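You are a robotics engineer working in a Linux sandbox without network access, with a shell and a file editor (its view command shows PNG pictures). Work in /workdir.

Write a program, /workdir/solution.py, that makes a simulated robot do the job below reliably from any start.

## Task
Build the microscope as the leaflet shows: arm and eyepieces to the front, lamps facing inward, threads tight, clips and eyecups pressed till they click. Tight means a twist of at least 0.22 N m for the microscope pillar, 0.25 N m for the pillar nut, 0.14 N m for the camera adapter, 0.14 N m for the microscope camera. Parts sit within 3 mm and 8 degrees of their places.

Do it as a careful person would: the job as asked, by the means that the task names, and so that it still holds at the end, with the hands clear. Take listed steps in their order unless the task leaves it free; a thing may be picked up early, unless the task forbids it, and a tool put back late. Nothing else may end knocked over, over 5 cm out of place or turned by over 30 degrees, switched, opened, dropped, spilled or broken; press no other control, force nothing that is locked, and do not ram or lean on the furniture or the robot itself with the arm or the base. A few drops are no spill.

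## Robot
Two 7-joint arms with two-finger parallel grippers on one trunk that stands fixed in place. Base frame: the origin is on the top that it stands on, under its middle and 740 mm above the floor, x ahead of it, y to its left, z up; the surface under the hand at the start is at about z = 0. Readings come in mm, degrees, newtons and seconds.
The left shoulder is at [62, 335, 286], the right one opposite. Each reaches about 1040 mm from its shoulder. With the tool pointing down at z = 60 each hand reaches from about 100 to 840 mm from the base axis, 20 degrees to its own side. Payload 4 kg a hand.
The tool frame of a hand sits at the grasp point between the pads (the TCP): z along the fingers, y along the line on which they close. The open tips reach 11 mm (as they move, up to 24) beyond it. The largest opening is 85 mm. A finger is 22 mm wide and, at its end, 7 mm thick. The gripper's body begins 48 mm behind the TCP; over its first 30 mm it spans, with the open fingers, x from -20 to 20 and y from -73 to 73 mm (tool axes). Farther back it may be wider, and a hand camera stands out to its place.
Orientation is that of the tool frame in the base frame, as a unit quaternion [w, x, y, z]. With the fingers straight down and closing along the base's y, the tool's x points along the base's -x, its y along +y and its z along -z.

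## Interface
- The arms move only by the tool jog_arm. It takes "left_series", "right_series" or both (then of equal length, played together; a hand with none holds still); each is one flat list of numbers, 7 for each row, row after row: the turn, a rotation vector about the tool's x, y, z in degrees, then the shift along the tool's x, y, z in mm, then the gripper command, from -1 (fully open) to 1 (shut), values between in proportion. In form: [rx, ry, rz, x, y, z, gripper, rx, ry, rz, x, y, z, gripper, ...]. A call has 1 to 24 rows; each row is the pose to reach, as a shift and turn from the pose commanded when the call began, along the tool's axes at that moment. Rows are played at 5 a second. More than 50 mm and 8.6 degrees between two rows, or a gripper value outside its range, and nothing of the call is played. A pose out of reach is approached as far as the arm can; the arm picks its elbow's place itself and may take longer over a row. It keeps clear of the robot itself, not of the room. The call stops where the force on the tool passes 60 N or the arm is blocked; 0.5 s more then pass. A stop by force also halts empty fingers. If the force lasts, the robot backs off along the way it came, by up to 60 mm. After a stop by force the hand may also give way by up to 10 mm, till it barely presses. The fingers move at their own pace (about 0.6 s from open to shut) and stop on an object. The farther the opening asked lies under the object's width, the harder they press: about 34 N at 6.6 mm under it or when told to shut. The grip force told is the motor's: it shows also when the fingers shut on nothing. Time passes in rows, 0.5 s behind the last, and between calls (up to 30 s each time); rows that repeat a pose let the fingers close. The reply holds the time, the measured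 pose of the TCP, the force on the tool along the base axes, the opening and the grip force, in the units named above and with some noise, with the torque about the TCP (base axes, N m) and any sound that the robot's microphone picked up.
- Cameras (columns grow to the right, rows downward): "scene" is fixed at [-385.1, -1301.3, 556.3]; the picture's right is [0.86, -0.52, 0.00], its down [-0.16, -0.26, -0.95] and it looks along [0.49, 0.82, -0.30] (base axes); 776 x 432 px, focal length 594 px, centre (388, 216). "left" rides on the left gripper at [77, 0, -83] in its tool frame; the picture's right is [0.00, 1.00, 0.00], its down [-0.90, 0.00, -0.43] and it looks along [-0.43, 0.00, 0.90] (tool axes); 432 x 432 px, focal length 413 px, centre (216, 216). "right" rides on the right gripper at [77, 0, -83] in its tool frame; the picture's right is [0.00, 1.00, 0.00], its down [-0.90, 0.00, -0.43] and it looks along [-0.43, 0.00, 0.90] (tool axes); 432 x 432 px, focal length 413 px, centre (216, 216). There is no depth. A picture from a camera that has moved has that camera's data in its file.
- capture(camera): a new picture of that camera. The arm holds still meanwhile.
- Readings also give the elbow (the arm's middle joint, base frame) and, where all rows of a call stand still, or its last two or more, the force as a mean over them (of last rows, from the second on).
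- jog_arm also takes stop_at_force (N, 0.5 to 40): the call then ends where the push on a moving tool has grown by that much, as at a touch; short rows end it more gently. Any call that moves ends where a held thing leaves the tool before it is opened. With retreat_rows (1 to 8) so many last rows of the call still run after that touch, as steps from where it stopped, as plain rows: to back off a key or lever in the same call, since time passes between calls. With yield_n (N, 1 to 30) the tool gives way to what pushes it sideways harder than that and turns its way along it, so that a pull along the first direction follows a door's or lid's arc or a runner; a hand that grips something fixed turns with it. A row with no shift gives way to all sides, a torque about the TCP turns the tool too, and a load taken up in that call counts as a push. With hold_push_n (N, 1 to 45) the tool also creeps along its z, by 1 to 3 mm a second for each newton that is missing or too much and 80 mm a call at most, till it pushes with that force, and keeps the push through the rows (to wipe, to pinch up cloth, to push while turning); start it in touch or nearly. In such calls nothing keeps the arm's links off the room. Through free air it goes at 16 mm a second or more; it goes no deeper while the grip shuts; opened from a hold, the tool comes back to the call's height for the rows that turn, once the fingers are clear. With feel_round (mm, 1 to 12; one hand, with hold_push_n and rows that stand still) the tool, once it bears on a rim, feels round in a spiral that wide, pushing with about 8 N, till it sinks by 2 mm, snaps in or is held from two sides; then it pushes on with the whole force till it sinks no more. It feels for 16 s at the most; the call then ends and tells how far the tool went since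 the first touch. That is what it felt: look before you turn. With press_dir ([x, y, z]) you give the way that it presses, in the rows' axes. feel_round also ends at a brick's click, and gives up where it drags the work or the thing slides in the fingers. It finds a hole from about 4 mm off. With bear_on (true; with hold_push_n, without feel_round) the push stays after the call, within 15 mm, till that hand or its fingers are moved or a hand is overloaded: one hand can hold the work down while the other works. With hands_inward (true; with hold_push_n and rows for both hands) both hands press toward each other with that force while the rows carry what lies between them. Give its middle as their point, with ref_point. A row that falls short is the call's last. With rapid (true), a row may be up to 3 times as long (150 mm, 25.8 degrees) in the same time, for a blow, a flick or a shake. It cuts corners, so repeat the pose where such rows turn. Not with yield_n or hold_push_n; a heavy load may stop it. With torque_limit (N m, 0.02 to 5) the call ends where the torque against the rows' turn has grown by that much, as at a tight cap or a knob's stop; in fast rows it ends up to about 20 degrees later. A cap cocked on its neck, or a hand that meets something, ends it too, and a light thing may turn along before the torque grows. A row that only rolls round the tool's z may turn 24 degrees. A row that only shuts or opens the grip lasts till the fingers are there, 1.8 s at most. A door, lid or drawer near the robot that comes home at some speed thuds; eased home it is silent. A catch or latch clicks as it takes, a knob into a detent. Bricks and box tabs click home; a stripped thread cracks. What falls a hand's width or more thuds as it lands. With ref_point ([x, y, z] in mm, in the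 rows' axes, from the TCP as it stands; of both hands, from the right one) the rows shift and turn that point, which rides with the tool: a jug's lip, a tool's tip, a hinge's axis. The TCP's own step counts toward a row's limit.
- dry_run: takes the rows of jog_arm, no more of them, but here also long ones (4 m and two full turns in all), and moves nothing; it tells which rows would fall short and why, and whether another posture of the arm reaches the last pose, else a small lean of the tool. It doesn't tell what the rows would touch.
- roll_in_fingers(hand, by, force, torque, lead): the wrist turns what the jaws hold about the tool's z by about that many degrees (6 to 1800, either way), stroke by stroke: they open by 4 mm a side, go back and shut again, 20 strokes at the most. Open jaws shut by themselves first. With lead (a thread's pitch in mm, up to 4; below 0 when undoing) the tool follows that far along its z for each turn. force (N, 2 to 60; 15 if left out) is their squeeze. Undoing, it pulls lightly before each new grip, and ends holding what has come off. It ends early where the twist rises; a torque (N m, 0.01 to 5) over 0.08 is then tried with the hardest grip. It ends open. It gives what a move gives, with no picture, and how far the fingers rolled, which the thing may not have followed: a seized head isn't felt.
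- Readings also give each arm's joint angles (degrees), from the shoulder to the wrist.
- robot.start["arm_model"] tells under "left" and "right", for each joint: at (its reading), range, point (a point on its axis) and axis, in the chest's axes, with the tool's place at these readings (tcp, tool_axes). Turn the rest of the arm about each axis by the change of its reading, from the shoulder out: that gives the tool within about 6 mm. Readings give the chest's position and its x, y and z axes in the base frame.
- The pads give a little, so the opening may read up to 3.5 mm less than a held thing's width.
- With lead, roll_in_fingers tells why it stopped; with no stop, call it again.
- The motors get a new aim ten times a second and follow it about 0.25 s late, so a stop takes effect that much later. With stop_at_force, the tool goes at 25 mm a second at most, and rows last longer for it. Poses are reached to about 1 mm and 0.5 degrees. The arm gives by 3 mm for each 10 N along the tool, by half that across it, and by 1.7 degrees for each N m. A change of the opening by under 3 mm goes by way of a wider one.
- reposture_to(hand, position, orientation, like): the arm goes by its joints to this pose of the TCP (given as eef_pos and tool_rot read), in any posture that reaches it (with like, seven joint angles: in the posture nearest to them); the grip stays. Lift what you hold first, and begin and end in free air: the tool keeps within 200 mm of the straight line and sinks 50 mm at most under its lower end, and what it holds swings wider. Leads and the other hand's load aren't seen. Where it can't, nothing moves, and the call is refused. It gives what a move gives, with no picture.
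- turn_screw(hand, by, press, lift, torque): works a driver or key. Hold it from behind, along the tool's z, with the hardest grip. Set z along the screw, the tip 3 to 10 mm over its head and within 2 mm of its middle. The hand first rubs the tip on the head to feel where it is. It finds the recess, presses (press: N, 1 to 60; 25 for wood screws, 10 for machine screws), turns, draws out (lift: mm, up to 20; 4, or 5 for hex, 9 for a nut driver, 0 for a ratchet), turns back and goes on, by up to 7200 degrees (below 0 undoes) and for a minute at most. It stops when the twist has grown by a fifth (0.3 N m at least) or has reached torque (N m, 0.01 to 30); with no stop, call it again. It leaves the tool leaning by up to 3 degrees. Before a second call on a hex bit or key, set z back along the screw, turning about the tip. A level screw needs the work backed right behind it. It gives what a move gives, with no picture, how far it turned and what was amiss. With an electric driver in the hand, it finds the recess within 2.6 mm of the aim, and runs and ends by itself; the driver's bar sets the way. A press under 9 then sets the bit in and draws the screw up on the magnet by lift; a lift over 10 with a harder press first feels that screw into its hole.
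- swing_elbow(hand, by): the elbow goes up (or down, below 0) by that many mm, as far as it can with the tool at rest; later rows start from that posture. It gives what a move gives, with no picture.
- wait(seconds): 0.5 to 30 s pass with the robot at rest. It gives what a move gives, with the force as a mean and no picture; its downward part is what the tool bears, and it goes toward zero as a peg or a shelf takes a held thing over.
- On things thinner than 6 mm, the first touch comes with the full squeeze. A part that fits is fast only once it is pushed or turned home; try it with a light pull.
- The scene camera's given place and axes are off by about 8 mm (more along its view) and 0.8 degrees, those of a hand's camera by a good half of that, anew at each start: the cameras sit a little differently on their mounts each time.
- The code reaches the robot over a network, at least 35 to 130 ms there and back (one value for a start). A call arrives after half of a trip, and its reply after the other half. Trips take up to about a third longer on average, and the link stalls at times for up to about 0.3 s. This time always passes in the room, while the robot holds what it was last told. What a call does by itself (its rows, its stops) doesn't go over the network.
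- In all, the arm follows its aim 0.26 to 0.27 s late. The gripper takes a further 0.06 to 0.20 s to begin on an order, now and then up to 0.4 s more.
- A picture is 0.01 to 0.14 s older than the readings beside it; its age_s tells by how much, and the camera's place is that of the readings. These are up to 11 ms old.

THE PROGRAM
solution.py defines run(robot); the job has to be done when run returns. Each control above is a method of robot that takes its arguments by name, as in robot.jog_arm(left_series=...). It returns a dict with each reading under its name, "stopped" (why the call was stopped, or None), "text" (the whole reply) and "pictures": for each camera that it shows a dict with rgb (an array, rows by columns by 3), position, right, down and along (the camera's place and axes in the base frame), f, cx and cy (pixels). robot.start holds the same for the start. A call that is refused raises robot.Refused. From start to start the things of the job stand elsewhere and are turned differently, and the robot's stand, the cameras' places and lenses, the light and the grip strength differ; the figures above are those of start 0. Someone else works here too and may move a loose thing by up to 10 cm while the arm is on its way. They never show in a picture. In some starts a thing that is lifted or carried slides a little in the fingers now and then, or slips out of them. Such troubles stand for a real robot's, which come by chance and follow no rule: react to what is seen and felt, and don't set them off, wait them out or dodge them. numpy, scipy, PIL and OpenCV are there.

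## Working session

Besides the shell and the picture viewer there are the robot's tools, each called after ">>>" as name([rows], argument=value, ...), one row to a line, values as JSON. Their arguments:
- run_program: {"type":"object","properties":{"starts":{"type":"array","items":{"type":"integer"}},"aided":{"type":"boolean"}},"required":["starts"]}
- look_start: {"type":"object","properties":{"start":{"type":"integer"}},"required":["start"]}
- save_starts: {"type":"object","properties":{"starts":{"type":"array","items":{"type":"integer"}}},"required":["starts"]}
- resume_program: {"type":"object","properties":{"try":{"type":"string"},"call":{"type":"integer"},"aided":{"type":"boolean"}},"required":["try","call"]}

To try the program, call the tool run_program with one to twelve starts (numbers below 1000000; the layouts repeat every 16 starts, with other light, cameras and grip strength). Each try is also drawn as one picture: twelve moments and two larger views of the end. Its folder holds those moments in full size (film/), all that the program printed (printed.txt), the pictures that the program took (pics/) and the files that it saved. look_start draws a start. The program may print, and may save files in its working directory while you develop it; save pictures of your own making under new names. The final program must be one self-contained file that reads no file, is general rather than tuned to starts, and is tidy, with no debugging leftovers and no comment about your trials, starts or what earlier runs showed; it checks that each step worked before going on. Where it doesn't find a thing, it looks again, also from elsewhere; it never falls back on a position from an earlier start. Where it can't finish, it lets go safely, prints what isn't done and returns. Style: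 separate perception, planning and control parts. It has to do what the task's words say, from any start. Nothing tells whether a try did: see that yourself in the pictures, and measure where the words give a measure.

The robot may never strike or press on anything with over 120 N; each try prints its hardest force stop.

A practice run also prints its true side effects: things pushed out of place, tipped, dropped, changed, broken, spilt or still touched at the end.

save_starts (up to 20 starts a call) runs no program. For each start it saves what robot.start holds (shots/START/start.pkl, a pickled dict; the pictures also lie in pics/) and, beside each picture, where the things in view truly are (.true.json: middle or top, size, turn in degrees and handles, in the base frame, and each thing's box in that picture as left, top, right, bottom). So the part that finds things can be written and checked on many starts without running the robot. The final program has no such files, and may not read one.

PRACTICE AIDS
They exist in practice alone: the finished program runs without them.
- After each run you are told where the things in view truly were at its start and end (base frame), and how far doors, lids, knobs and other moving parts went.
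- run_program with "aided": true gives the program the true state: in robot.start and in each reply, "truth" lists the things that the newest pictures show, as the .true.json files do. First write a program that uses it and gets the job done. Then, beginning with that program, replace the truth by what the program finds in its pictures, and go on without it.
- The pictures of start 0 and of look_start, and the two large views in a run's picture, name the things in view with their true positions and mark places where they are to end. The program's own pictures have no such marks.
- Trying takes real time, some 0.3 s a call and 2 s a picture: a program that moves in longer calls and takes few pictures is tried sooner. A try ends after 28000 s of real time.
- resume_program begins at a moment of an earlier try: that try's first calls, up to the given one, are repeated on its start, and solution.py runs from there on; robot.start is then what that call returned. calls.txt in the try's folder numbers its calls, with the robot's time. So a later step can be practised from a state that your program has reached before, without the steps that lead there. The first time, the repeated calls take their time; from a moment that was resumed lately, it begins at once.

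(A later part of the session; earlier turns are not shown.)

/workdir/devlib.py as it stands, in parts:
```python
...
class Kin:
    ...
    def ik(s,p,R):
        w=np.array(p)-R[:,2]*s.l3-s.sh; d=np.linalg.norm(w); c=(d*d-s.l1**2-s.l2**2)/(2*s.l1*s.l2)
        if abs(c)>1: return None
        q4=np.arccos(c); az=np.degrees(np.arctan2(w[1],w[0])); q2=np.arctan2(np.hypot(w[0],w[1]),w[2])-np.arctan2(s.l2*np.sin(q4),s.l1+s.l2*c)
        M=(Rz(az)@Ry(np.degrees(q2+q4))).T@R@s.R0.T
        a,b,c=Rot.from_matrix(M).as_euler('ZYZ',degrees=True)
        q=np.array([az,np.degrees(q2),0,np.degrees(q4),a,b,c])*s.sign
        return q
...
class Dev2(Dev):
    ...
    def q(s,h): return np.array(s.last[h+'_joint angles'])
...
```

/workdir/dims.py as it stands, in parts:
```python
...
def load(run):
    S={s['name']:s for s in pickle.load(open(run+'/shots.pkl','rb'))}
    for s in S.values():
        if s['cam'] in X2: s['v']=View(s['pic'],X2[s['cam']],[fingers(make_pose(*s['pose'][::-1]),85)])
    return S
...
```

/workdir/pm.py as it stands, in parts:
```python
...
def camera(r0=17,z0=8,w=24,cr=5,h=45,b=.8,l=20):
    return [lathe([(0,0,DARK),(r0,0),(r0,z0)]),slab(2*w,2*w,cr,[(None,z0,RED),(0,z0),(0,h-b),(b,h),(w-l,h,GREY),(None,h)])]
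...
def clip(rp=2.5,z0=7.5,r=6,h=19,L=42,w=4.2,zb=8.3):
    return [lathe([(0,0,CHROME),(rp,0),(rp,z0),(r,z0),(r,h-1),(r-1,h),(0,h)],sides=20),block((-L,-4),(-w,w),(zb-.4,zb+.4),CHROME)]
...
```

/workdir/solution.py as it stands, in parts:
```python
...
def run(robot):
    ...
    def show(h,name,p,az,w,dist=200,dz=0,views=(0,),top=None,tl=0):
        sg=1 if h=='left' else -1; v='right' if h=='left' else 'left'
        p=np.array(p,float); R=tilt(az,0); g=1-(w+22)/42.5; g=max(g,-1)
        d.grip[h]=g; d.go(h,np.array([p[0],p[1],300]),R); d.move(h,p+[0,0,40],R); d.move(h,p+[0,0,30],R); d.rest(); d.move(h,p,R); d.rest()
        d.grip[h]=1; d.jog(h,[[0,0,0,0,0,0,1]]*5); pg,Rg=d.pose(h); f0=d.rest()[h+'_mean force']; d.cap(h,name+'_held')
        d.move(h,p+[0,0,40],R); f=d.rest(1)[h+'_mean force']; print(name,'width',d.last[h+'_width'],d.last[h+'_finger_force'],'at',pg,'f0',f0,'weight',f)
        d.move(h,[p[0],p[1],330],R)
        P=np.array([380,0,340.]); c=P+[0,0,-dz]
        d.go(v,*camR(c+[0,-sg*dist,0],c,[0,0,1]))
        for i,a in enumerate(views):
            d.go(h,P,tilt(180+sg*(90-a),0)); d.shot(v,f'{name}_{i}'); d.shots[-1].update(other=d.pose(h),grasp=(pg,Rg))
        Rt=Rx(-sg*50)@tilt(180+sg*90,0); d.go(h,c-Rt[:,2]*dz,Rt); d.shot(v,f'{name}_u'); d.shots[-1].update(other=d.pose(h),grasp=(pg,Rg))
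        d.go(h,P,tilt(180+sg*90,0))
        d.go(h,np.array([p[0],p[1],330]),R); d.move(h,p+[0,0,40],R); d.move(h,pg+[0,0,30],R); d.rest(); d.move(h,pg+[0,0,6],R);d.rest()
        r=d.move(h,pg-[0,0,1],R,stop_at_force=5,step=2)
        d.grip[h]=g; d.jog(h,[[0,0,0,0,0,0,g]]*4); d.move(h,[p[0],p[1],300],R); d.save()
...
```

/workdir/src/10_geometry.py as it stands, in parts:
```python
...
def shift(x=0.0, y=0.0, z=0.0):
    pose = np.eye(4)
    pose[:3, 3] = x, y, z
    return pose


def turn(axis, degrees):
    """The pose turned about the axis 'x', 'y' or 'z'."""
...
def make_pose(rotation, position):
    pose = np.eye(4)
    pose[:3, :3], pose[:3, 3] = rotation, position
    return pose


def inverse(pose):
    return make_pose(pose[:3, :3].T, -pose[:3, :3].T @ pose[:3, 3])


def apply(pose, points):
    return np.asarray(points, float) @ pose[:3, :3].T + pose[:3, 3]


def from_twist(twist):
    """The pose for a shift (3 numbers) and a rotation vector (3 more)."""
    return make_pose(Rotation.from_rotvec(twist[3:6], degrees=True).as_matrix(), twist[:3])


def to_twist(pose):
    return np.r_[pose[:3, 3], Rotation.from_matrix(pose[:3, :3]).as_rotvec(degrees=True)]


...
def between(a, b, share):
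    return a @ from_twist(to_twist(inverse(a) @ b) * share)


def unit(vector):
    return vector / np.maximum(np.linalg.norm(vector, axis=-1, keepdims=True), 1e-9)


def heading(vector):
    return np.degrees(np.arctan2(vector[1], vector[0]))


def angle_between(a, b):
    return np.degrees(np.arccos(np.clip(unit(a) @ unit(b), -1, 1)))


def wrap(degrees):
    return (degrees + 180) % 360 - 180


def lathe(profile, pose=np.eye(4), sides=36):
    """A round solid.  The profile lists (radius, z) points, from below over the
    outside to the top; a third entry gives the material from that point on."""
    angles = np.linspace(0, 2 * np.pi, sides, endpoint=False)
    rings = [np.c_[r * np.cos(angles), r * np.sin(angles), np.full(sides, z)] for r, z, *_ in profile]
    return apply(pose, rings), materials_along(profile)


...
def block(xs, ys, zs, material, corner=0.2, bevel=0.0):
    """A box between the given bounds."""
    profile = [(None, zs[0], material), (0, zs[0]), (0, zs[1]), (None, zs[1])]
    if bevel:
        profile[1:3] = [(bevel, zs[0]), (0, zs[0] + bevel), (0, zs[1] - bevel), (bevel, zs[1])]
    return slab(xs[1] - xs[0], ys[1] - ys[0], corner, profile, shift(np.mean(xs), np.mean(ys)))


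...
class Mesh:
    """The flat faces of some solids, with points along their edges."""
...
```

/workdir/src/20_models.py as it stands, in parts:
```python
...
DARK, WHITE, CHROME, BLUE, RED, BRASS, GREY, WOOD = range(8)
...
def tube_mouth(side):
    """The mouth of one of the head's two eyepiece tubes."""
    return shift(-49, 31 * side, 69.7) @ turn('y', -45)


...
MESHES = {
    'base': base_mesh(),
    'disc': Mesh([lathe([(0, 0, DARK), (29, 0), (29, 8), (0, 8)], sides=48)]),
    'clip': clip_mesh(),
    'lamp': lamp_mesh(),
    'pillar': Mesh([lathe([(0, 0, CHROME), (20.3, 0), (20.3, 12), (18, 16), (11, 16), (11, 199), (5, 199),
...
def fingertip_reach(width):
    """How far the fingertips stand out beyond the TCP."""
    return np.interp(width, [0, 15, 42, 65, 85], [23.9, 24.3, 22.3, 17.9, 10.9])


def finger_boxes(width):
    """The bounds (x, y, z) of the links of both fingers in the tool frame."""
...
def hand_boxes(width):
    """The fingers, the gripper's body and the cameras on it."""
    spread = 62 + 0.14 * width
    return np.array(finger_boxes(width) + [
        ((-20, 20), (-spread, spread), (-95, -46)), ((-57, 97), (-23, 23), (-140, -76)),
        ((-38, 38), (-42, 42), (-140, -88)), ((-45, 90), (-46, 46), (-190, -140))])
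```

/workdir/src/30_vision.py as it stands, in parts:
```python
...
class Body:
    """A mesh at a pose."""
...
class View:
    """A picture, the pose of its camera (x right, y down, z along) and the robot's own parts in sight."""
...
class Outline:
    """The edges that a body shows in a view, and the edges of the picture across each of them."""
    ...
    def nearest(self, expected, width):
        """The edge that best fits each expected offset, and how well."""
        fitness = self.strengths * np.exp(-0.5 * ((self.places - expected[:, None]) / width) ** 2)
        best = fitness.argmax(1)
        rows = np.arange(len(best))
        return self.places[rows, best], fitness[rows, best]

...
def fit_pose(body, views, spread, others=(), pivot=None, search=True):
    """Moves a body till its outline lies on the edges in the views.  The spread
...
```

View /workdir/tmp/leaf1.png

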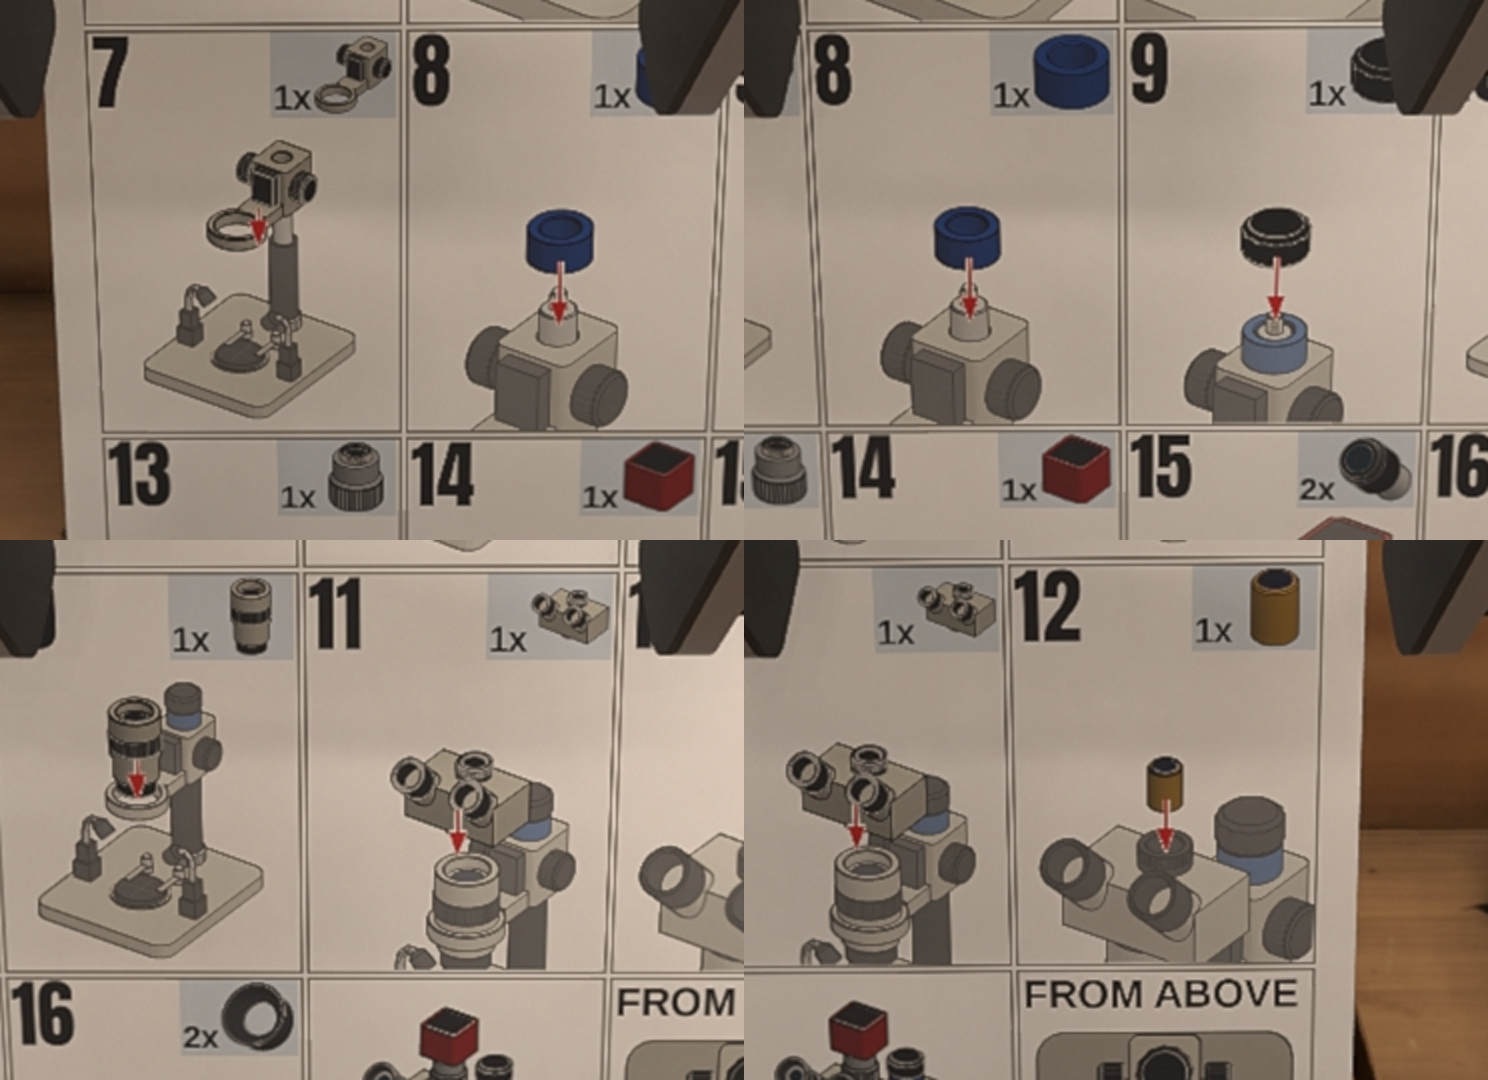

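```bash
cd /workdir; cat >> src/20_models.py <<'EOF'


@dataclass(frozen=True)
class Grip:
    """Where the fingers take a part: across a width, with their tips no lower than the floor."""
    width: float
    floor: float
    azimuths: tuple = tuple(range(0, 360, 15))
    centre: float = 0.0
    most_tilt: float = 50.0


GRIPS = {
    'disc': Grip(58, 3.4, most_tilt=30),
    'clip': Grip(12, 10.5),
    'lamp': Grip(16, 24.5, (0, 180)),
    'pillar': Grip(22, 165, most_tilt=20),
    'sleeve': Grip(34, 72),
    'arm': Grip(68, 37, (90, 270), centre=-6, most_tilt=40),
    'collar': Grip(38, 3),
    'nut': Grip(39, 3),
    'zoom': Grip(58, 77),
    'head': Grip(32, 52.7, centre=9, most_tilt=40),
    'relay': Grip(20, 15.5),
    'adapter': Grip(34, 24.5),
    'camera': Grip(48, 20, (0, 90, 180, 270)),
    'eyepiece': Grip(30, 27),
    'eyecup': Grip(35, 2.5),
}

# The turn about its own axis after which a part looks the same; 0 for round parts.
SYMMETRY = {kind: 0 for kind in MESHES} | {'base': 360, 'clip': 360, 'lamp': 360, 'arm': 360, 'head': 360, 'camera': 90}


@dataclass(frozen=True)
class Step:
    """A step of the leaflet: a part goes in by a depth, to its seat on a part built before."""
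    name: str
    kind: str
    onto: str
    seat: np.ndarray
    depth: float
    click: bool = False
    torque: float = 0.0


STEPS = [
    Step('stage disc', 'disc', 'base', shift(-20, 0, 20.5), 2.5),
    *(Step(f'{name} clip', 'clip', 'base', shift(26, 22 * side, 20.4), 7.3, click=True)
      for name, side in (('first', 1), ('second', -1))),
    *(Step(f'{name} lamp', 'lamp', 'base', shift(-20, 72 * side, 20) @ turn('z', -90 * side), 22)
      for name, side in (('first', 1), ('second', -1))),
    Step('pillar', 'pillar', 'base', shift(75, 0, 20), 14.5, torque=0.22),
    Step('riser sleeve', 'sleeve', 'pillar', shift(z=16), 195),
    Step('focus arm', 'arm', 'base', shift(75, 0, 140), 91),
    Step('collar', 'collar', 'focus arm', shift(z=60), 31),
    Step('pillar nut', 'nut', 'collar', shift(z=20), 11, torque=0.25),
    Step('zoom body', 'zoom', 'focus arm', shift(-95, 0, 15.4 - 48), 48),
    Step('viewing head', 'head', 'focus arm', shift(-95, 0, 15.4 + 52 - 11), 11),
    Step('relay lens', 'relay', 'viewing head', shift(9, 0, 51.5), 13.5),
    Step('camera adapter', 'adapter', 'viewing head', shift(9, 0, 53), 12, torque=0.14),
    Step('camera', 'camera', 'camera adapter', shift(z=38), 6, torque=0.14),
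    *(Step(f'{name} eyepiece', 'eyepiece', 'viewing head', tube_mouth(side) @ shift(z=-24.5), 24.5)
      for name, side in (('first', 1), ('second', -1))),
    *(Step(f'{name} eyecup', 'eyecup', f'{name} eyepiece', shift(z=46.6), 5.4, click=True)
      for name in ('first', 'second')),
]
EOF
cat > src/50_planning.py <<'EOF'


# ======================================================================
# Planning
# ======================================================================

HANGING = turn('x', 180)


class Linkage:
    """What an arm reaches with its elbow up.  A posture is six numbers: the bearing,
    distance and height of the wrist from the shoulder, the tool's lean (two) and its roll."""

    NEAREST, FARTHEST = 252, 729

    def __init__(self, start, side):
        model = start['arm_model'][side]
        points, axes = np.array(model['point']), np.array(model['axis'])
        self.shoulder = np.r_[points[0, :2], points[1, 2]] + start['chest position']
        self.upper = (points[3] - points[1]) @ axes[2]
        self.fore = (points[5] - points[3]) @ axes[4]
        self.tool = (model['tcp'] - points[5]) @ axes[6]

    def wrist(self, pose):
        return pose[:3, 3] - self.tool * pose[:3, 2]

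    def posture(self, pose):
        x, y, z = self.wrist(pose) - self.shoulder
        bearing = heading((x, y))
        local = turn('z', -bearing) @ pose
        lean = unit(np.array([local[1, 2], -local[0, 2]])) * angle_between(local[:3, 2], -UP)
        roll = -heading((from_twist(np.r_[0, 0, 0, -lean, 0]) @ local)[:3, 0])
        return np.r_[bearing, np.hypot(x, y), z, lean, roll]

    def pose(self, posture):
        bearing, distance, height, *lean, roll = posture
        return (shift(*self.shoulder) @ turn('z', bearing) @ shift(distance, 0, height)
                @ from_twist([0, 0, 0, *lean, 0]) @ HANGING @ turn('z', roll) @ shift(z=self.tool))

    def within_reach(self, posture):
        """The posture with the wrist drawn in or pushed out as far as it must be."""
        limits = np.sqrt(np.maximum(np.square([self.NEAREST, self.FARTHEST]) - posture[2] ** 2, 0))
        return np.r_[posture[0], np.clip(posture[1], *limits), posture[2:]]

    def joints(self, pose):
        """The joint angles, or None where the wrist is out of reach."""
        x, y, z = self.wrist(pose) - self.shoulder
        span = np.sqrt(x * x + y * y + z * z)
        if not self.NEAREST - 3 < span < self.FARTHEST + 3:
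            return None
        elbow = np.arccos((span ** 2 - self.upper ** 2 - self.fore ** 2) / (2 * self.upper * self.fore))
        lift = np.arccos(z / span) - np.arctan2(self.fore * np.sin(elbow), self.upper + self.fore * np.cos(elbow))
        bearing, lift, elbow = heading((x, y)), np.degrees(lift), np.degrees(elbow)
        rest = turn('y', -lift - elbow) @ turn('z', -bearing) @ pose
        twist, bend = heading(rest[:2, 2]), np.degrees(np.arccos(np.clip(rest[2, 2], -1, 1)))
        roll = heading((rest[2, 0], -rest[2, 1]))
        if abs(twist) > 110:
            twist, bend, roll = wrap(twist + 180), -bend, wrap(roll + 180)
        return np.array([-bearing, lift, 0, elbow, twist, bend, roll])

    def elbow(self, joints):
        return self.shoulder + apply(turn('z', -joints[0]) @ turn('y', joints[1]), [0, 0, self.upper])

    def strain(self, pose):
        """How awkward a pose is; infinite where the arm doesn't reach it."""
        joints = self.joints(pose)
        if joints is None:
            return np.inf
        bearing, _, _, elbow, twist, bend, roll = joints
        if abs(bearing) > 150 or abs(bend) > 112 or abs(roll) > 160 or abs(wrap(twist + roll)) > 165:
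            return np.inf
        return (ramp(elbow, 40, 15) + ramp(elbow, 132, 143) + ramp(abs(roll), 45, 120) + ramp(bend, 25, 0) / 2
                + ramp(abs(bend), 95, 112) + ramp(abs(twist), 30, 100) + ramp(abs(bearing), 90, 140))


def ramp(value, start, end):
    """A cost that is 0 up to the start, and has grown to 1 at the end."""
    return max((value - start) / (end - start), 0) ** 2


class Room:
    """The things that a hand must keep clear of, as a cloud of points above the desk."""

    FAR = 30.0

    def __init__(self, clouds):
        self.points = np.vstack(clouds).astype(np.float32)
        self.high = self.points[self.points[:, 2] > 170]

    def clearance(self, pose, boxes, desk=True):
        """The least distance from some boxes, which ride on a pose, to the things and to the desk."""
        middles, halves = boxes.mean(2), np.ptp(boxes, axis=2) / 2
        local = (self.points - pose[:3, 3].astype(np.float32)) @ pose[:3, :3].astype(np.float32)
        low, high = boxes[..., 0].min(0) - self.FAR, boxes[..., 1].max(0) + self.FAR
        for axis in (1, 0, 2):
            local = local[(local[:, axis] > low[axis]) & (local[:, axis] < high[axis])]
        result = self.FAR
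        if len(local):
            outside = np.abs(local[:, None] - middles) - halves
            result = min(result, np.sqrt(np.square(np.maximum(outside, 0)).sum(2).min()) + min(outside.max(2).min(), 0))
        if desk:
            result = min(result, (pose[2, 3] + middles @ pose[2, :3] - halves @ np.abs(pose[2, :3])).min())
        return result

    def arm_clearance(self, linkage, pose):
        """The least distance from the links between the gripper and the elbow."""
        joints = linkage.joints(pose)
        if joints is None:
            return -np.inf
        chain = [apply(pose, [0, 0, -220]), linkage.wrist(pose), linkage.elbow(joints)]
        result = min(chain[0][2], chain[1][2])
        for a, b in zip(chain, chain[1:]):
            share = np.clip((self.high - a) @ (b - a) / ((b - a) @ (b - a)), 0, 1)
            result = np.linalg.norm(self.high - a - share[:, None] * (b - a), axis=1).min(initial=result)
        return result - 55


def grasp_pose(kind, azimuth, tilt):
    """The tool in a part's frame.  A tilted pad has its lowest corner near the part's axis."""
    grip = GRIPS[kind]
    angle = np.radians(abs(tilt))
    corner = 11 * max(1 - abs(tilt) / 40, 0)
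    tip = shift(np.sign(tilt) * (corner - 11 * np.cos(angle)), 0, grip.floor + 11 * np.sin(angle))
    return shift(grip.centre) @ turn('z', azimuth) @ tip @ turn('y', tilt) @ HANGING @ shift(z=-fingertip_reach(grip.width))


def swept_back(boxes, distance):
    """The room that some boxes take as they come in along their z."""
    boxes = boxes.copy()
    boxes[:, 2, 0] -= distance
    return boxes


def load_box(mesh, pose):
    """The bounds of a held part in the tool frame."""
    points = apply(pose, mesh.cloud)
    return np.c_[points.min(0), points.max(0)][None]


def opening_for(kind, room=6.0):
    return min(GRIPS[kind].width + 2 * room, 85)


@dataclass
class Transfer:
    """How a hand brings a part to a goal: the grasp in the part's frame, and the part's pose at the goal."""
    side: str
    grasp: np.ndarray
    goal: np.ndarray
    cost: float


STAND_OFF = 80.0      # a hand looks at a part from this far back, and comes in from there


class Planner:
    def __init__(self, linkages):
        self.linkages = linkages

    def station_cost(self, side, room, kind, part_pose, grasp, way_out, margin):
        """The cost of working at a part with a grasp: coming in open, and moving it along a way."""
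        linkage = self.linkages[side]
        tool = part_pose @ grasp
        poses = [tool, tool @ shift(z=-STAND_OFF), shift(*way_out) @ tool]
        cost = max(linkage.strain(pose) for pose in poses)
        if cost == np.inf:
            return cost
        opened, shut = hand_boxes(opening_for(kind, margin)), hand_boxes(GRIPS[kind].width)
        tips = room.clearance(tool, np.vstack([opened[:2], shut[:2]]))
        rest = room.clearance(tool, swept_back(opened[2:], STAND_OFF))
        if tips < 0.5 or rest < 2.5:
            return np.inf
        steps = int(np.linalg.norm(way_out) // 30) + 1
        rest = min(rest, *(room.clearance(shift(*way_out * k / steps) @ tool, shut[2:]) for k in range(1, steps + 1)))
        links = min(room.arm_clearance(linkage, pose) for pose in poses)
        if rest < 2.5 or links < 10:
            return np.inf
        return cost + 2 * ramp(rest, 16, 2.5) + ramp(tips, 6, 0) / 2 + ramp(links, 60, 10)

    def transfer(self, part, room, goal, depth, tilts, sides=('left', 'right')):
        """The best way to take a part and bring it to a goal, or None."""
        kind = part.kind
        grip, symmetry = GRIPS[kind], SYMMETRY[kind]
        own = Room([part.mesh.cloud])
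        best = None
        for tilt, side in itertools.product(sorted(tilts, key=abs), sides):
            fixed = ramp(abs(tilt), 0, 45)
            if abs(tilt) > grip.most_tilt or (best and best.cost <= fixed):
                continue
            grasps = {azimuth: grasp_pose(kind, azimuth, tilt) for azimuth in grip.azimuths}
            picks = {azimuth: self.station_cost(side, room, kind, part.pose, grasp, UP * 40, 6)
                     for azimuth, grasp in grasps.items()
                     if own.clearance(grasp, hand_boxes(grip.width)[4:], desk=False) > -1.5}
            if min(picks.values(), default=np.inf) == np.inf:
                continue
            places = {azimuth: self.station_cost(side, room, kind, goal, grasps[azimuth], goal[:3, 2] * (depth + 15), 4)
                      for azimuth in picks}
            for first, second in itertools.product(picks, places):
                cost = fixed + picks[first] + places[second]
                if (symmetry == 0 or (second - first) % symmetry == 0) and cost < (best.cost if best else np.inf):
                    best = Transfer(side, grasps[first], goal @ turn('z', second - first), cost)
        return best

    def route(self, side, room, start, goal, boxes):
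        """Poses from the start to the goal that pass over the things in between, or None."""
        linkage = self.linkages[side]
        ends = linkage.posture(start), linkage.posture(goal)
        wanted = min(25, room.clearance(start, boxes) - 2, room.clearance(goal, boxes) - 2)
        top = max(start[2, 3], goal[2, 3])
        for height in (None, *np.arange(top, 620, 45)):
            stations = list(ends)
            if height is not None:
                stations[1:1] = [end + np.r_[0, 0, height - pose[2, 3], 0, 0, 0] for end, pose in zip(ends, (start, goal))]
            poses = [start]
            for a, b in zip(stations, stations[1:]):
                size = np.abs(b - a) * [0.017 * max(a[1], b[1]), 1, 1, 6, 6, 2]
                for share in np.linspace(0, 1, int(np.linalg.norm(size) // 20) + 2)[1:]:
                    poses.append(linkage.pose(linkage.within_reach(a + (b - a) * share)))
            poses[-1] = goal
            if all(room.clearance(pose, boxes) > wanted and room.arm_clearance(linkage, pose) > min(wanted, 10)
                   for pose in poses[1:-1]):
                return poses
        return None
EOF
cat > src/60_control.py <<'EOF'


# ======================================================================
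# Control
# ======================================================================

class Trouble(Exception):
    """Something didn't go as planned."""


def paced(poses, stride, swing):
    """Poses along a path, one for each row, that start and end gently."""
    costs = [max(distance / stride, angle / swing) for distance, angle in map(gap, poses, poses[1:])]
    marks = np.r_[0, np.cumsum(costs)] + 1e-9 * np.arange(len(poses))
    count = int(np.ceil(marks[-1] + (1.2 if marks[-1] > 1 else 0)))
    paces = np.minimum(np.minimum(np.arange(count), np.arange(count)[::-1]) * 0.6 + 0.4, 1)
    places = np.interp(np.cumsum(paces) / paces.sum() * marks[-1], marks, np.arange(len(poses)))
    return [between(poses[i], poses[i + 1], place - i) for place in places for i in [min(int(place), len(poses) - 2)]]


class Hand:
    """An arm with its gripper and its camera."""

    def __init__(self, robot, readings, side):
        self.robot, self.readings, self.side = robot, readings, side
        self.linkage = Linkage(robot.start, side)
        self.command = -1.0
        self.mount_error = np.eye(4)

    def read(self, name):
        return np.array(self.readings[f'{self.side}_{name}'], float)

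    @property
    def pose(self):
        return make_pose(Rotation.from_quat(np.roll(self.read('tool_rot'), -1)).as_matrix(), self.read('eef_pos'))

    @property
    def width(self):
        return float(self.read('width'))

    def call(self, control, **arguments):
        reply = getattr(self.robot, control)(**arguments)
        self.readings.update(reply)
        return reply

    def jog(self, moves, **options):
        """Plays moves given in the tool's frame; returns why they stopped, or None."""
        rows = [float(value) for move in moves for value in (*np.roll(to_twist(move), 3), self.command)]
        return self.call('jog_arm', **{f'{self.side}_series': rows}, **options)['stopped']

    def follow(self, poses, stride=46.0, swing=8.0, **options):
        rows, origin = paced(poses, stride, swing), poses[0]
        for first in range(0, len(rows), 21):
            chunk = rows[first:first + 21]
            stopped = self.jog([inverse(origin) @ pose for pose in chunk], **options)
            if stopped:
                return stopped
            origin = chunk[-1]
        return None

    def glide(self, goal, stride=46.0, **options):
        return self.follow([self.pose, goal], stride, **options)

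    def slide(self, vector, stride=46.0, **options):
        """Moves by a vector given in the base frame."""
        return self.glide(shift(*vector) @ self.pose, stride, **options)

    def rest(self, seconds=0.5):
        """Waits, and returns the mean force on the tool."""
        self.call('wait', seconds=seconds)
        return self.read('mean force')

    def settle(self, goal, tolerance=0.4):
        """Trims the pose till it is at the goal."""
        self.rest()
        for _ in range(4):
            distance, angle = gap(self.pose, goal)
            if distance < tolerance and angle < 0.3:
                break
            self.glide(goal)

    def set_opening(self, width):
        self.command = float(np.clip(1 - width / 42.5, -1, 1))
        self.jog([np.eye(4)] * 2)

    def look(self, load=()):
        for _ in range(4):
            before = self.pose
            self.rest()
            if gap(before, self.pose)[0] < 0.5:
                break
        picture = self.robot.capture(camera=self.side)['pictures'][self.side]
        fingers = Body(Mesh([block(*box, DARK) for box in finger_boxes(self.width)]), self.pose)
        return View(picture, self.mount_error, [fingers, *load])

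    def reposture(self, goal):
        rotation = np.roll(Rotation.from_matrix(goal[:3, :3]).as_quat(), 1)
        self.call('reposture_to', hand=self.side, position=goal[:3, 3].tolist(), orientation=rotation.tolist(),
                  like=self.linkage.joints(goal).tolist())
EOF
cat > lib.py <<'EOF'
import glob,pickle,time,sys
for _f in sorted(glob.glob('/workdir/src/*.py')): exec(compile(open(_f).read(),_f,'exec'))
np.set_printoptions(precision=2,suppress=True,linewidth=160)
EOF
cat > t1.py <<'EOF'
from lib import *
import devlib
st=pickle.load(open('shots/2/start.pkl','rb'))
L={s:Linkage(st,s) for s in('left','right')}; K=devlib.Kin(st,'left')
for P in [shift(400,100,50)@HANGING,shift(400,100,50)@turn('z',70)@turn('y',30)@HANGING@turn('z',-20)]:
    l=L['left']; print(l.joints(P),K.ik(P[:3,3],P[:3,:3]),l.posture(P),gap(l.pose(l.posture(P)),P),l.strain(P))
@dataclass
class Part(Body):
    kind:str
def mk(k,x,y,yaw=0,z=0): return Part(MESHES[k],shift(x,y,z)@turn('z',yaw),k)
parts=[mk('base',341,-9,1),mk('disc',265,267,0,12),mk('clip',279,197,-5,7),mk('clip',275,155,-5,7),mk('lamp',435,278,-92,3),mk('lamp',505,276,-92,3),mk('pillar',631,204),mk('sleeve',484,-243),mk('arm',447,151),mk('collar',340,253),mk('nut',174,237),mk('zoom',148,75),mk('head',326,-189,187),mk('relay',42,-217),mk('adapter',326,-341),mk('camera',411,-361,-109),mk('eyepiece',145,-172),mk('eyepiece',245,-193),mk('eyecup',229,-307),mk('eyecup',229,-407)]
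built={'base':parts[0]}; pl=Planner(L)
for s in STEPS:
    p=[p for p in parts if p.kind==s.kind and not any(p is b for b in built.values())][0]
    room=Room([apply(q.pose,q.mesh.cloud) for q in parts if q is not p]); t=time.time()
    goal=built[s.onto].pose@s.seat
    tr=pl.transfer(p,room,goal,s.depth,[0] if s.torque else [0,15,-15,25,-25,35,-35,45,-45])
    if tr: print(s.name,tr.side,round(tr.cost,2),'tilt',round(angle_between(tr.grasp[:3,2],-UP)),L[tr.side].joints(p.pose@tr.grasp).round(),L[tr.side].joints(tr.goal@tr.grasp).round(),round(time.time()-t,2))
    else: print(s.name,None)
    p.pose=goal; built[s.name]=p
EOF
python3 t1.py
```

```text
[ 34.11  35.76   0.   112.67  -0.    31.57 -34.11] [ 34.11  35.76   0.   112.67  -0.    31.57 -34.11] [-34.11 410.52  73.6   -0.    -0.   -34.11] (np.float64(8.038873388460929e-14), np.float64(5.321743611519018e-15)) 0.0
[ 12.18  40.63   0.   115.38 -50.09  40.22 -58.6 ] [ 12.18  40.63   0.   115.37 -50.09  40.23 -58.6 ] [ -12.18  401.87   32.13  -29.72    4.08 -102.18] (np.float64(6.355287432313019e-14), np.float64(8.679590026135508e-15)) 0.11523483922693095
stage disc left 0.31 tilt 15 [ 17.  32.   0. 135.  -1.  28.  -1.] [ 45.  43.   0.  99. -14.  49. -35.] 0.64
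first clip left 0.32 tilt 15 [ 36.  33.   0. 127.   6.  34.   8.] [46. 46.  0. 89. -0. 60. -1.] 1.01
second clip left 0.16 tilt 15 [ 45.  34.   0. 124.   9.  36.  12.] [51. 49.  0. 82.  2. 64.  7.] 0.77
first lamp left 1.52 tilt 25 [-12.  37.   0. 118. -41.  39. -41.] [ 27.  29.   0. 135. -82.  22. -40.] 0.09
second lamp left 0.39 tilt 15 [ -4.  40.   0. 105. -24.  39. -65.] [62. 48.  0. 80.  7. 65. 23.] 0.05
pillar left 0.0 tilt 0 [ 12.  43.   0.  65.  -0.  72. -12.] [ 44.  29.   0.  86.  -0.  65. -45.] 0.11
riser sleeve left 2.66 tilt 45 [72. 66.  0. 51. 49. 69. 72.] [ 19.  48.   0.  85. -42.  75. -43.] 1.06
focus arm left 0.75 tilt 0 [ 25.  36.   0. 111.  -0.  33.  65.] [44. 30.  0. 88. -0. 62. 45.] 0.16
collar left 0.66 tilt 15 [ 12.  38.   0. 121.  -5.  36.  -7.] [ 38.  37.   0.  71.  -9.  84. -37.] 1.13
pillar nut None
zoom body left 0.1 tilt 0 [ 71.  18.   0. 135.  -0.  27.  34.] [52. 22.  0. 99. -0. 59. -8.] 0.32
viewing head left 0.29 tilt 15 [71. 52.  0. 69. 16. 64. 64.] [ 41.  22.   0.  88. -15.  76. -68.] 0.67
relay lens left 0.38 tilt 0 [92. 49.  0. 84. -0. 47. 43.] [ 52.  18.   0.  88.  -0.  74. -53.] 1.41
camera adapter None
camera None
first eyepiece left 0.23 tilt 15 [ 76.  39.   0. 108. -20.  21.  47.] [ 84.   0.   0. 120.  39.  55.  47.] 0.98
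second eyepiece left 0.25 tilt 15 [76. 56.  0. 67. 11. 68. 38.] [ 90.  25.   0.  94.  39.  83. -35.] 1.02
first eyecup left 0.53 tilt 15 [ 71.  55.   0.  74. -13.  39.  43.] [ 87.  -1.   0. 118.  37.  59.  46.] 1.29
second eyecup left 0.56 tilt 15 [74. 69.  0. 43. -9. 56. 35.] [ 89.   6.   0. 113.  42.  57.  27.] 0.93
```

```bash
cd /workdir; python3 - <<'EOF'
import re
p='src/50_planning.py'; s=open(p).read()
s=s.replace("""        self.upper = (points[3] - points[1]) @ axes[2]
        self.fore = (points[5] - points[3]) @ axes[4]
        self.tool = (model['tcp'] - points[5]) @ axes[6]
""","""        self.upper = abs((points[3] - points[1]) @ axes[2])
        self.fore = abs((points[5] - points[3]) @ axes[4])
        self.tool = abs((model['tcp'] - points[5]) @ axes[6])
        self.signs = np.sign(axes[0, 2]) * np.array([1, 0, -1, 0, -1, 0, -1]) + [0, 1, 0, 1, 0, 1, 0]
""")
s=s.replace("return np.array([-bearing, lift, 0, elbow, twist, bend, roll])","return np.array([bearing, lift, 0, elbow, twist, bend, roll])")
s=s.replace("turn('z', -joints[0])","turn('z', joints[0])")
s=s.replace('"""The joint angles, or None where the wrist is out of reach."""','"""The joint angles (times the signs, as the arm reads them), or None where the wrist is out of reach."""')
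open(p,'w').write(s)
p='src/60_control.py'; s=open(p).read()
s=s.replace("like=self.linkage.joints(goal).tolist()","like=(self.linkage.joints(goal) * self.linkage.signs).tolist()")
open(p,'w').write(s)
EOF
cat >> t1.py <<'EOF'
for h in L:
    P=shift(400,100,50)@turn('z',70)@turn('y',30)@HANGING@turn('z',-20); print(L[h].joints(P)*L[h].signs,devlib.Kin(st,h).ik(P[:3,3],P[:3,:3]))
EOF
python3 t1.py
```

```text
[-34.11  35.76   0.   112.67  -0.    31.57 -34.11] [ 34.11  35.76   0.   112.67  -0.    31.57 -34.11] [-34.11 410.52  73.6   -0.    -0.   -34.11] (np.float64(8.038873388460929e-14), np.float64(5.321743611519018e-15)) 0.0
[-12.18  40.63   0.   115.38 -50.09  40.22 -58.6 ] [ 12.18  40.63   0.   115.37 -50.09  40.23 -58.6 ] [ -12.18  401.87   32.13  -29.72    4.08 -102.18] (np.float64(6.355287432313019e-14), np.float64(8.679590026135508e-15)) 0.11523483922693095
stage disc right 0.27 tilt 15 [ 77.  65.   0.  48. -13.  75. -53.] [ 43.  42.   0. 101.  13.  48.  32.] 1.15
first clip right 0.16 tilt 15 [66. 62.  0. 55.  3. 78. 10.] [50. 48.  0. 85. -3. 62. -9.] 1.79
second clip left 0.16 tilt 15 [-45.  34.   0. 124.   9.  36.  12.] [-51.  49.   0.  82.   2.  64.   7.] 1.62
first lamp left 1.52 tilt 25 [ 12.  37.   0. 118. -41.  39. -41.] [-27.  29.   0. 135. -82.  22. -40.] 0.09
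second lamp left 0.39 tilt 15 [  4.  40.   0. 105. -24.  39. -65.] [-62.  48.   0.  80.   7.  65.  23.] 0.06
pillar left 0.0 tilt 0 [-12.  43.   0.  65.  -0.  72. -12.] [-44.  29.   0.  86.  -0.  65. -45.] 0.12
riser sleeve right 2.4 tilt 45 [-12.  52.   0.  84.  33.  79.  32.] [15. 43.  0. 97. 48. 65. 43.] 2.34
focus arm right 0.68 tilt 0 [ 52.  55.   0.  66.  -0.  59. -38.] [ 43.  28.   0.  91.  -0.  61. -48.] 0.29
collar right 0.46 tilt 0 [64. 62.  0. 57. -0. 61. 34.] [42. 27.  0. 86. -0. 67. 41.] 2.97
pillar nut right 0.34 tilt 0 [79. 53.  0. 77. -0. 50. 34.] [42. 26.  0. 84. -0. 70. 41.] 0.31
zoom body right 0.0 tilt 0 [ 78.  31.   0. 110.  -0.  40.  33.] [ 51.  20.   0. 102.  -0.  58.  35.] 0.88
viewing head right 0.15 tilt 15 [ 14.  26.   0. 129.  26.  33.  44.] [ 60.  22.   0.  88. -13.  78. -58.] 1.74
relay lens left 0.38 tilt 0 [-92.  49.   0.  84.  -0.  47.  43.] [-52.  18.   0.  88.  -0.  74. -53.] 2.11
camera adapter right 0.51 tilt 0 [ -2.  27.   0. 139.  -0.  14.  -2.] [50. 16.  0. 89. -0. 74. 34.] 0.48
camera right 0.0 tilt 0 [ -5.  33.   0. 124.  -0.  23.  14.] [ 50.  15.   0.  85.  -0.  80. -41.] 0.08
first eyepiece left 0.23 tilt 15 [-76.  39.   0. 108. -20.  21.  47.] [-84.   0.   0. 120.  39.  55.  47.] 1.83
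second eyepiece left 0.25 tilt 15 [-76.  56.   0.  67.  11.  68.  38.] [-90.  25.   0.  94.  39.  83. -35.] 2.26
first eyecup left 0.53 tilt 15 [-71.  55.   0.  74. -13.  39.  43.] [-87.  -1.   0. 118.  37.  59.  46.] 2.89
second eyecup left 0.56 tilt 15 [-74.  69.   0.  43.  -9.  56.  35.] [-89.   6.   0. 113.  42.  57.  27.] 1.83
[ 12.18  40.63   0.   115.38 -50.09  40.22 -58.6 ] [ 12.18  40.63   0.   115.37 -50.09  40.23 -58.6 ]
[ 55.67  71.49  -0.    37.33   7.23 100.32  33.78] [ 55.67  71.5   -0.    37.32   7.23 100.32  33.78]
```

```bash
cd /workdir; sed -i 's/fixed = ramp(abs(tilt), 0, 45)/fixed = abs(tilt) \/ 30/' src/50_planning.py
cat > mk.sh <<'EOF'
#!/bin/bash
cat src/*.py "$@" > solution.py
EOF
cat > x0.py <<'EOF'

import pickle,os,time
np.set_printoptions(precision=2,suppress=True,linewidth=160)
@dataclass(eq=False)
class Part(Body):
    kind:str
class Count:
    def __init__(s,r): s.r=r; s.n=0; s.start=r.start; s.Refused=r.Refused
    def __getattr__(s,k):
        f=getattr(s.r,k)
        def g(**a):
            s.n+=1; return f(**a)
        return g
def mk(k,x,y,yaw=0,z=0): return Part(MESHES[k],shift(x,y,z)@turn('z',yaw),k)
def draw(body,v,others=(),size=340):
    o=Outline(body,v,others)
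    if not len(o.index): return np.zeros((size,size,3),np.uint8)
    c=(o.pixels.min(0)+o.pixels.max(0))/2; r=np.ptp(o.pixels,axis=0).max()/2+12; k=size/2/r
    im=cv2.warpAffine(v.rgb[...,::-1].copy(),np.array([[k,0,size/2-k*c[0]],[0,k,size/2-k*c[1]]]),(size,size),flags=cv2.INTER_CUBIC)
    im=(255*(im/255)**.75).astype(np.uint8)
    pl,f=o.nearest(np.zeros(len(o.index)),1.0)
    for p,ff in zip((o.pixels-c)*k+size/2,f): cv2.circle(im,(int(p[0]*16),int(p[1]*16)),12,(0,255,0) if ff>.3 else (0,0,255),-1,cv2.LINE_AA,4)
    return im
class X:
    def __init__(s,robot,state=None):
        s.r=Count(robot); s.rd=dict(robot.start); s.h={k:Hand(s.r,s.rd,k) for k in('left','right')}
        s.h['left'].mount_error=from_twist([-3.25,-4.2,1.48,.03,-.44,-.15]); s.h['right'].mount_error=from_twist([-.77,-1.06,11.56,.19,-.01,-.15])
        s.pl=Planner({k:h.linkage for k,h in s.h.items()})
        s.parts=[mk('base',341,-9,1),mk('disc',265,267,0,12),mk('clip',279,197,-5,7),mk('clip',275,155,-5,7),mk('lamp',435,278,-92,3),mk('lamp',505,276,-92,3),mk('pillar',631,204),mk('sleeve',484,-243),mk('arm',447,151),mk('collar',340,253),mk('nut',174,237),mk('zoom',148,75),mk('head',326,-189,187),mk('relay',42,-217),mk('adapter',326,-341),mk('camera',411,-361,-109),mk('eyepiece',145,-172),mk('eyepiece',245,-193),mk('eyecup',229,-307)]
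        for p in s.parts[4:6]: p.pose=p.pose@turn('y',3)
        s.built={'base':s.parts[0]}; s.held=None; s.views={}
        if state:
            d=pickle.load(open(state,'rb'))
            for p,q in zip(s.parts,d['poses']): p.pose=q
            s.built={k:s.parts[i] for k,i in d['built'].items()}; s.r.n=d['n']
            for k in s.h: s.h[k].command=d['cmd'][k]
            s.held=d['held'] and (d['held'][0],s.parts[d['held'][1]],*d['held'][2:])
            s.rd.update(d['rd']); s.rd.update(robot.start)
    def save(s,name):
        pickle.dump(dict(poses=[p.pose for p in s.parts],built={k:s.parts.index(p) for k,p in s.built.items()},n=s.r.n,cmd={k:h.command for k,h in s.h.items()},
            held=s.held and (s.held[0],s.parts.index(s.held[1]),*s.held[2:]),rd={k:v for k,v in s.rd.items() if k not in('pictures','truth')}),open(name+'.pkl','wb')); print('SAVED',name,'call',s.r.n,'t',s.rd['time'])
    def keep(s,name,v,**k):
        pickle.dump(dict(rgb=v.rgb,told=v.told,pose=v.pose,f=v.focal,hand=v.own_parts[0].pose if v.own_parts else None,width=k.pop('width',None),poses=[(p.kind,p.pose) for p in s.parts],**k),open('v_'+name.replace(' ','_')+'.pkl','wb'))
        cv2.imwrite('v_'+name.replace(' ','_')+'.png',v.rgb[...,::-1])
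    def room(s,skip=None):
        cl=[apply(q.pose,q.mesh.cloud) for q in s.parts if q is not skip]
        for h in s.h.values(): cl.append(apply(shift(*h.linkage.shoulder[:2]),Mesh([lathe([(48,0,WHITE),(48,165)])]).cloud))
        return Room(cl)
    def parkpose(s,k): return s.h[k].linkage.pose([65 if k=='left' else -65,330,420,0,0,0])
    def travel(s,k,goal,skip=None):
        o='left' if k=='right' else 'right'
        if gap(s.h[o].pose,s.parkpose(o))[0]>20 and gap(goal,s.parkpose(k))[0]>1: s.travel(o,s.parkpose(o))
        h=s.h[k]; boxes=hand_boxes(h.width)
        if s.held and s.held[0]==k: skip=s.held[1]; boxes=np.vstack([boxes,load_box(skip.mesh,s.held[2])])
        path=s.pl.route(k,s.room(skip),h.pose,goal,boxes)
        if path is None: raise Trouble('no route')
        st=h.follow(path)
        d=gap(h.pose,goal)
        if st or d[0]>6 or abs(h.read('joint angles')[2])>15: print('travel',k,st,np.array(d),h.read('joint angles').round(),(h.linkage.joints(goal)*h.linkage.signs).round())
    def begin(s):
        for k in ('right','left'): s.h[k].reposture(s.parkpose(k))
    def pick(s,step,tilts=None,sides=('left','right')):
        p=[p for p in s.parts if p.kind==step.kind and p not in s.built.values()][0]
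        goal=s.built[step.onto].pose@step.seat; room=s.room(p)
        tr=s.pl.transfer(p,room,goal,step.depth,tilts or ([0] if step.torque else [0,15,-15,25,-25,35,-35,45,-45]),sides)
        h=s.h[tr.side]; print('==',step.name,tr.side,'cost',round(tr.cost,2),'tilt',round(angle_between(tr.grasp[:3,2],-UP)))
        h.command=-1.; s.travel(tr.side,p.pose@tr.grasp@shift(z=-STAND_OFF))
        v=h.look(); others=[q for q in s.parts if q is not p]
        sym=SYMMETRY[p.kind]>0
        f=fit_pose(p,[v],[5,5,0,0,0,4*sym] if p.kind!='lamp' else [3,3,0,1,1,2],[q for q in others if np.linalg.norm(q.pose[:3,3]-p.pose[:3,3])<200])
        print('  fit',to_twist(f.pose@inverse(p.pose))[3:],f.pose[:3,3]-p.pose[:3,3],round(f.support,2)); p.pose=f.pose; s.keep(step.name+'_pre',v,width=85,fit=f.pose,kind=p.kind)
        if f.support<.35: raise Trouble('lost')
        tool=p.pose@tr.grasp; h.command=1-opening_for(p.kind)/42.5
        top=max(apply(inverse(tr.grasp),p.mesh.cloud)[:,2].min(),-40)
        back=24-top+4
        h.glide(tool@shift(z=-back)); h.settle(tool@shift(z=-back),.8)
        st=h.glide(tool,12,stop_at_force=6); h.settle(tool)
        print('  at',st,to_twist(inverse(tool)@h.pose)); h.set_opening(0); f0=h.rest()
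        inhand=inverse(h.pose)@p.pose
        print('  grip',h.width,h.read('finger_force'),f0,'off',(inverse(tool)@h.pose)[:3,3])
        h.slide([0,0,40],25); v=h.look(); print('  weight',h.read('mean force'),h.read('torque'),h.width)
        f=fit_pose(Body(p.mesh,h.pose@inhand),[v],[1,1,1,1,1,1*sym],pivot=h.pose@inhand@shift(z=GRIPS[p.kind].floor+8))
        print('  inhand',to_twist(inverse(h.pose@inhand)@f.pose),round(f.support,2)); s.keep(step.name+'_held',v,width=h.width,fit=f.pose,kind=p.kind,inhand=inhand)
        # centre along the closing axis
        c=apply(inhand,[GRIPS[p.kind].centre,0,GRIPS[p.kind].floor+8]); inhand=shift(y=-c[1])@inhand
        s.held=(tr.side,p,inhand,tr.goal)
    def hover(s,step,gap_=12):
        k,p,inhand,goal=s.held; h=s.h[k]
        T=goal@shift(z=step.depth+gap_)@inverse(inhand)
        s.travel(k,goal@shift(z=step.depth+45)@inverse(inhand)); v=h.look()
        f=fit_pose(Body(p.mesh,h.pose@inhand),[v],[1,1,1,1,1,1*(SYMMETRY[p.kind]>0)],pivot=h.pose@inhand@shift(z=GRIPS[p.kind].floor+8))
        print('  hover inhand',to_twist(inverse(h.pose@inhand)@f.pose),round(f.support,2),h.width); s.keep(step.name+'_hover',v,width=h.width,fit=f.pose,kind=p.kind,inhand=inhand)
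        h.glide(T); h.settle(T); s.f0=h.rest(); s.where('hover')
    def where(s,tag,rest=True):
        k,p,inhand,goal=s.held; h=s.h[k]
        f=h.rest() if rest else h.read('ft_force')
        t=to_twist(inverse(goal)@h.pose@inhand)
        print('  ',tag,t,'F',(f-s.f0)@goal[:3,:3],'T',h.read('torque'),'w',h.width,s.sounds()); return t
    def sounds(s):
        o=s.__dict__.setdefault('heard',[]); s.heard=[]; return o or ''
    def down(s,d,force,stride=6,**k):
        kk,p,inhand,goal=s.held; h=s.h[kk]
        st=h.slide(-goal[:3,2]*d,stride,stop_at_force=force,**k); s.hear(); return s.where(f'down{force} {bool(st)}')
    def hear(s):
        t=s.rd.pop('sound',None) or s.rd.pop('heard',None)
        if t: s.__dict__.setdefault('heard',[]).append(t)
    def press(s,force,feel=0,rows=5):
        kk,p,inhand,goal=s.held; h=s.h[kk]
        d=(-goal[:3,2]@h.pose[:3,:3]).tolist()
        h.jog([np.eye(4)]*rows,hold_push_n=force,press_dir=d,**({'feel_round':feel} if feel else {})); print('   >',s.rd['text'].split('time:')[0][-300:].strip()); s.hear()
        return s.where(f'press{force}')
    def release(s,step):
        k,p,inhand,goal=s.held; h=s.h[k]
        p.pose=goal; h.set_opening(opening_for(p.kind,4)); s.held=None; s.built[step.name]=p
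        h.glide(h.pose@shift(z=-STAND_OFF),30); v=h.look()
        f=fit_pose(p,[v],[1,1,1,0,0,1*(SYMMETRY[p.kind]>0)],[q for q in s.built.values() if q is not p],pivot=p.pose)
        print('  after',to_twist(inverse(p.pose)@f.pose),round(f.support,2)); s.keep(step.name+'_after',v,width=h.width,kind=p.kind,fit=f.pose)
    def base(s):
        b=s.parts[0]
        for k in ('right','left'):
            vs=[]
            for i,roll in enumerate((-50,50)):
                l=s.h[k].linkage; az=heading(b.pose[:2,3]-l.shoulder[:2])
                s.travel(k,shift(*b.pose[:2,3],210)@turn('z',az+roll)@HANGING@shift(x=40)); vs.append(s.h[k].look()); s.keep(f'base_{k}{i}',vs[-1],width=85)
                f=fit_pose(b,vs[-1:],[3,3,0,0,0,2]); print('base',k,f.pose[:3,3],round(heading(f.pose[:3,0]),2),round(f.support,2))
            b.pose=fit_pose(b,vs,[3,3,0,0,0,2]).pose
S={s.name:s for s in STEPS}
EOF
cat > x1.py <<'EOF'
def run(robot):
    x=X(robot); x.begin(); x.base(); x.save('s0')
    st=S['stage disc']; x.pick(st,[0],['left']); x.hover(st); x.down(20,4); print(x.rd['text']); x.release(st); x.save('s1')
    st=S['first clip']; x.pick(st,[0],['left']); x.hover(st); x.save('s2'); x.down(25,3); x.press(8); x.press(15); print(x.rd['text'],x.rd.keys()); x.press(25); x.release(st); x.save('s3')
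EOF
./mk.sh x0.py x1.py
```

```text
(no output)
```

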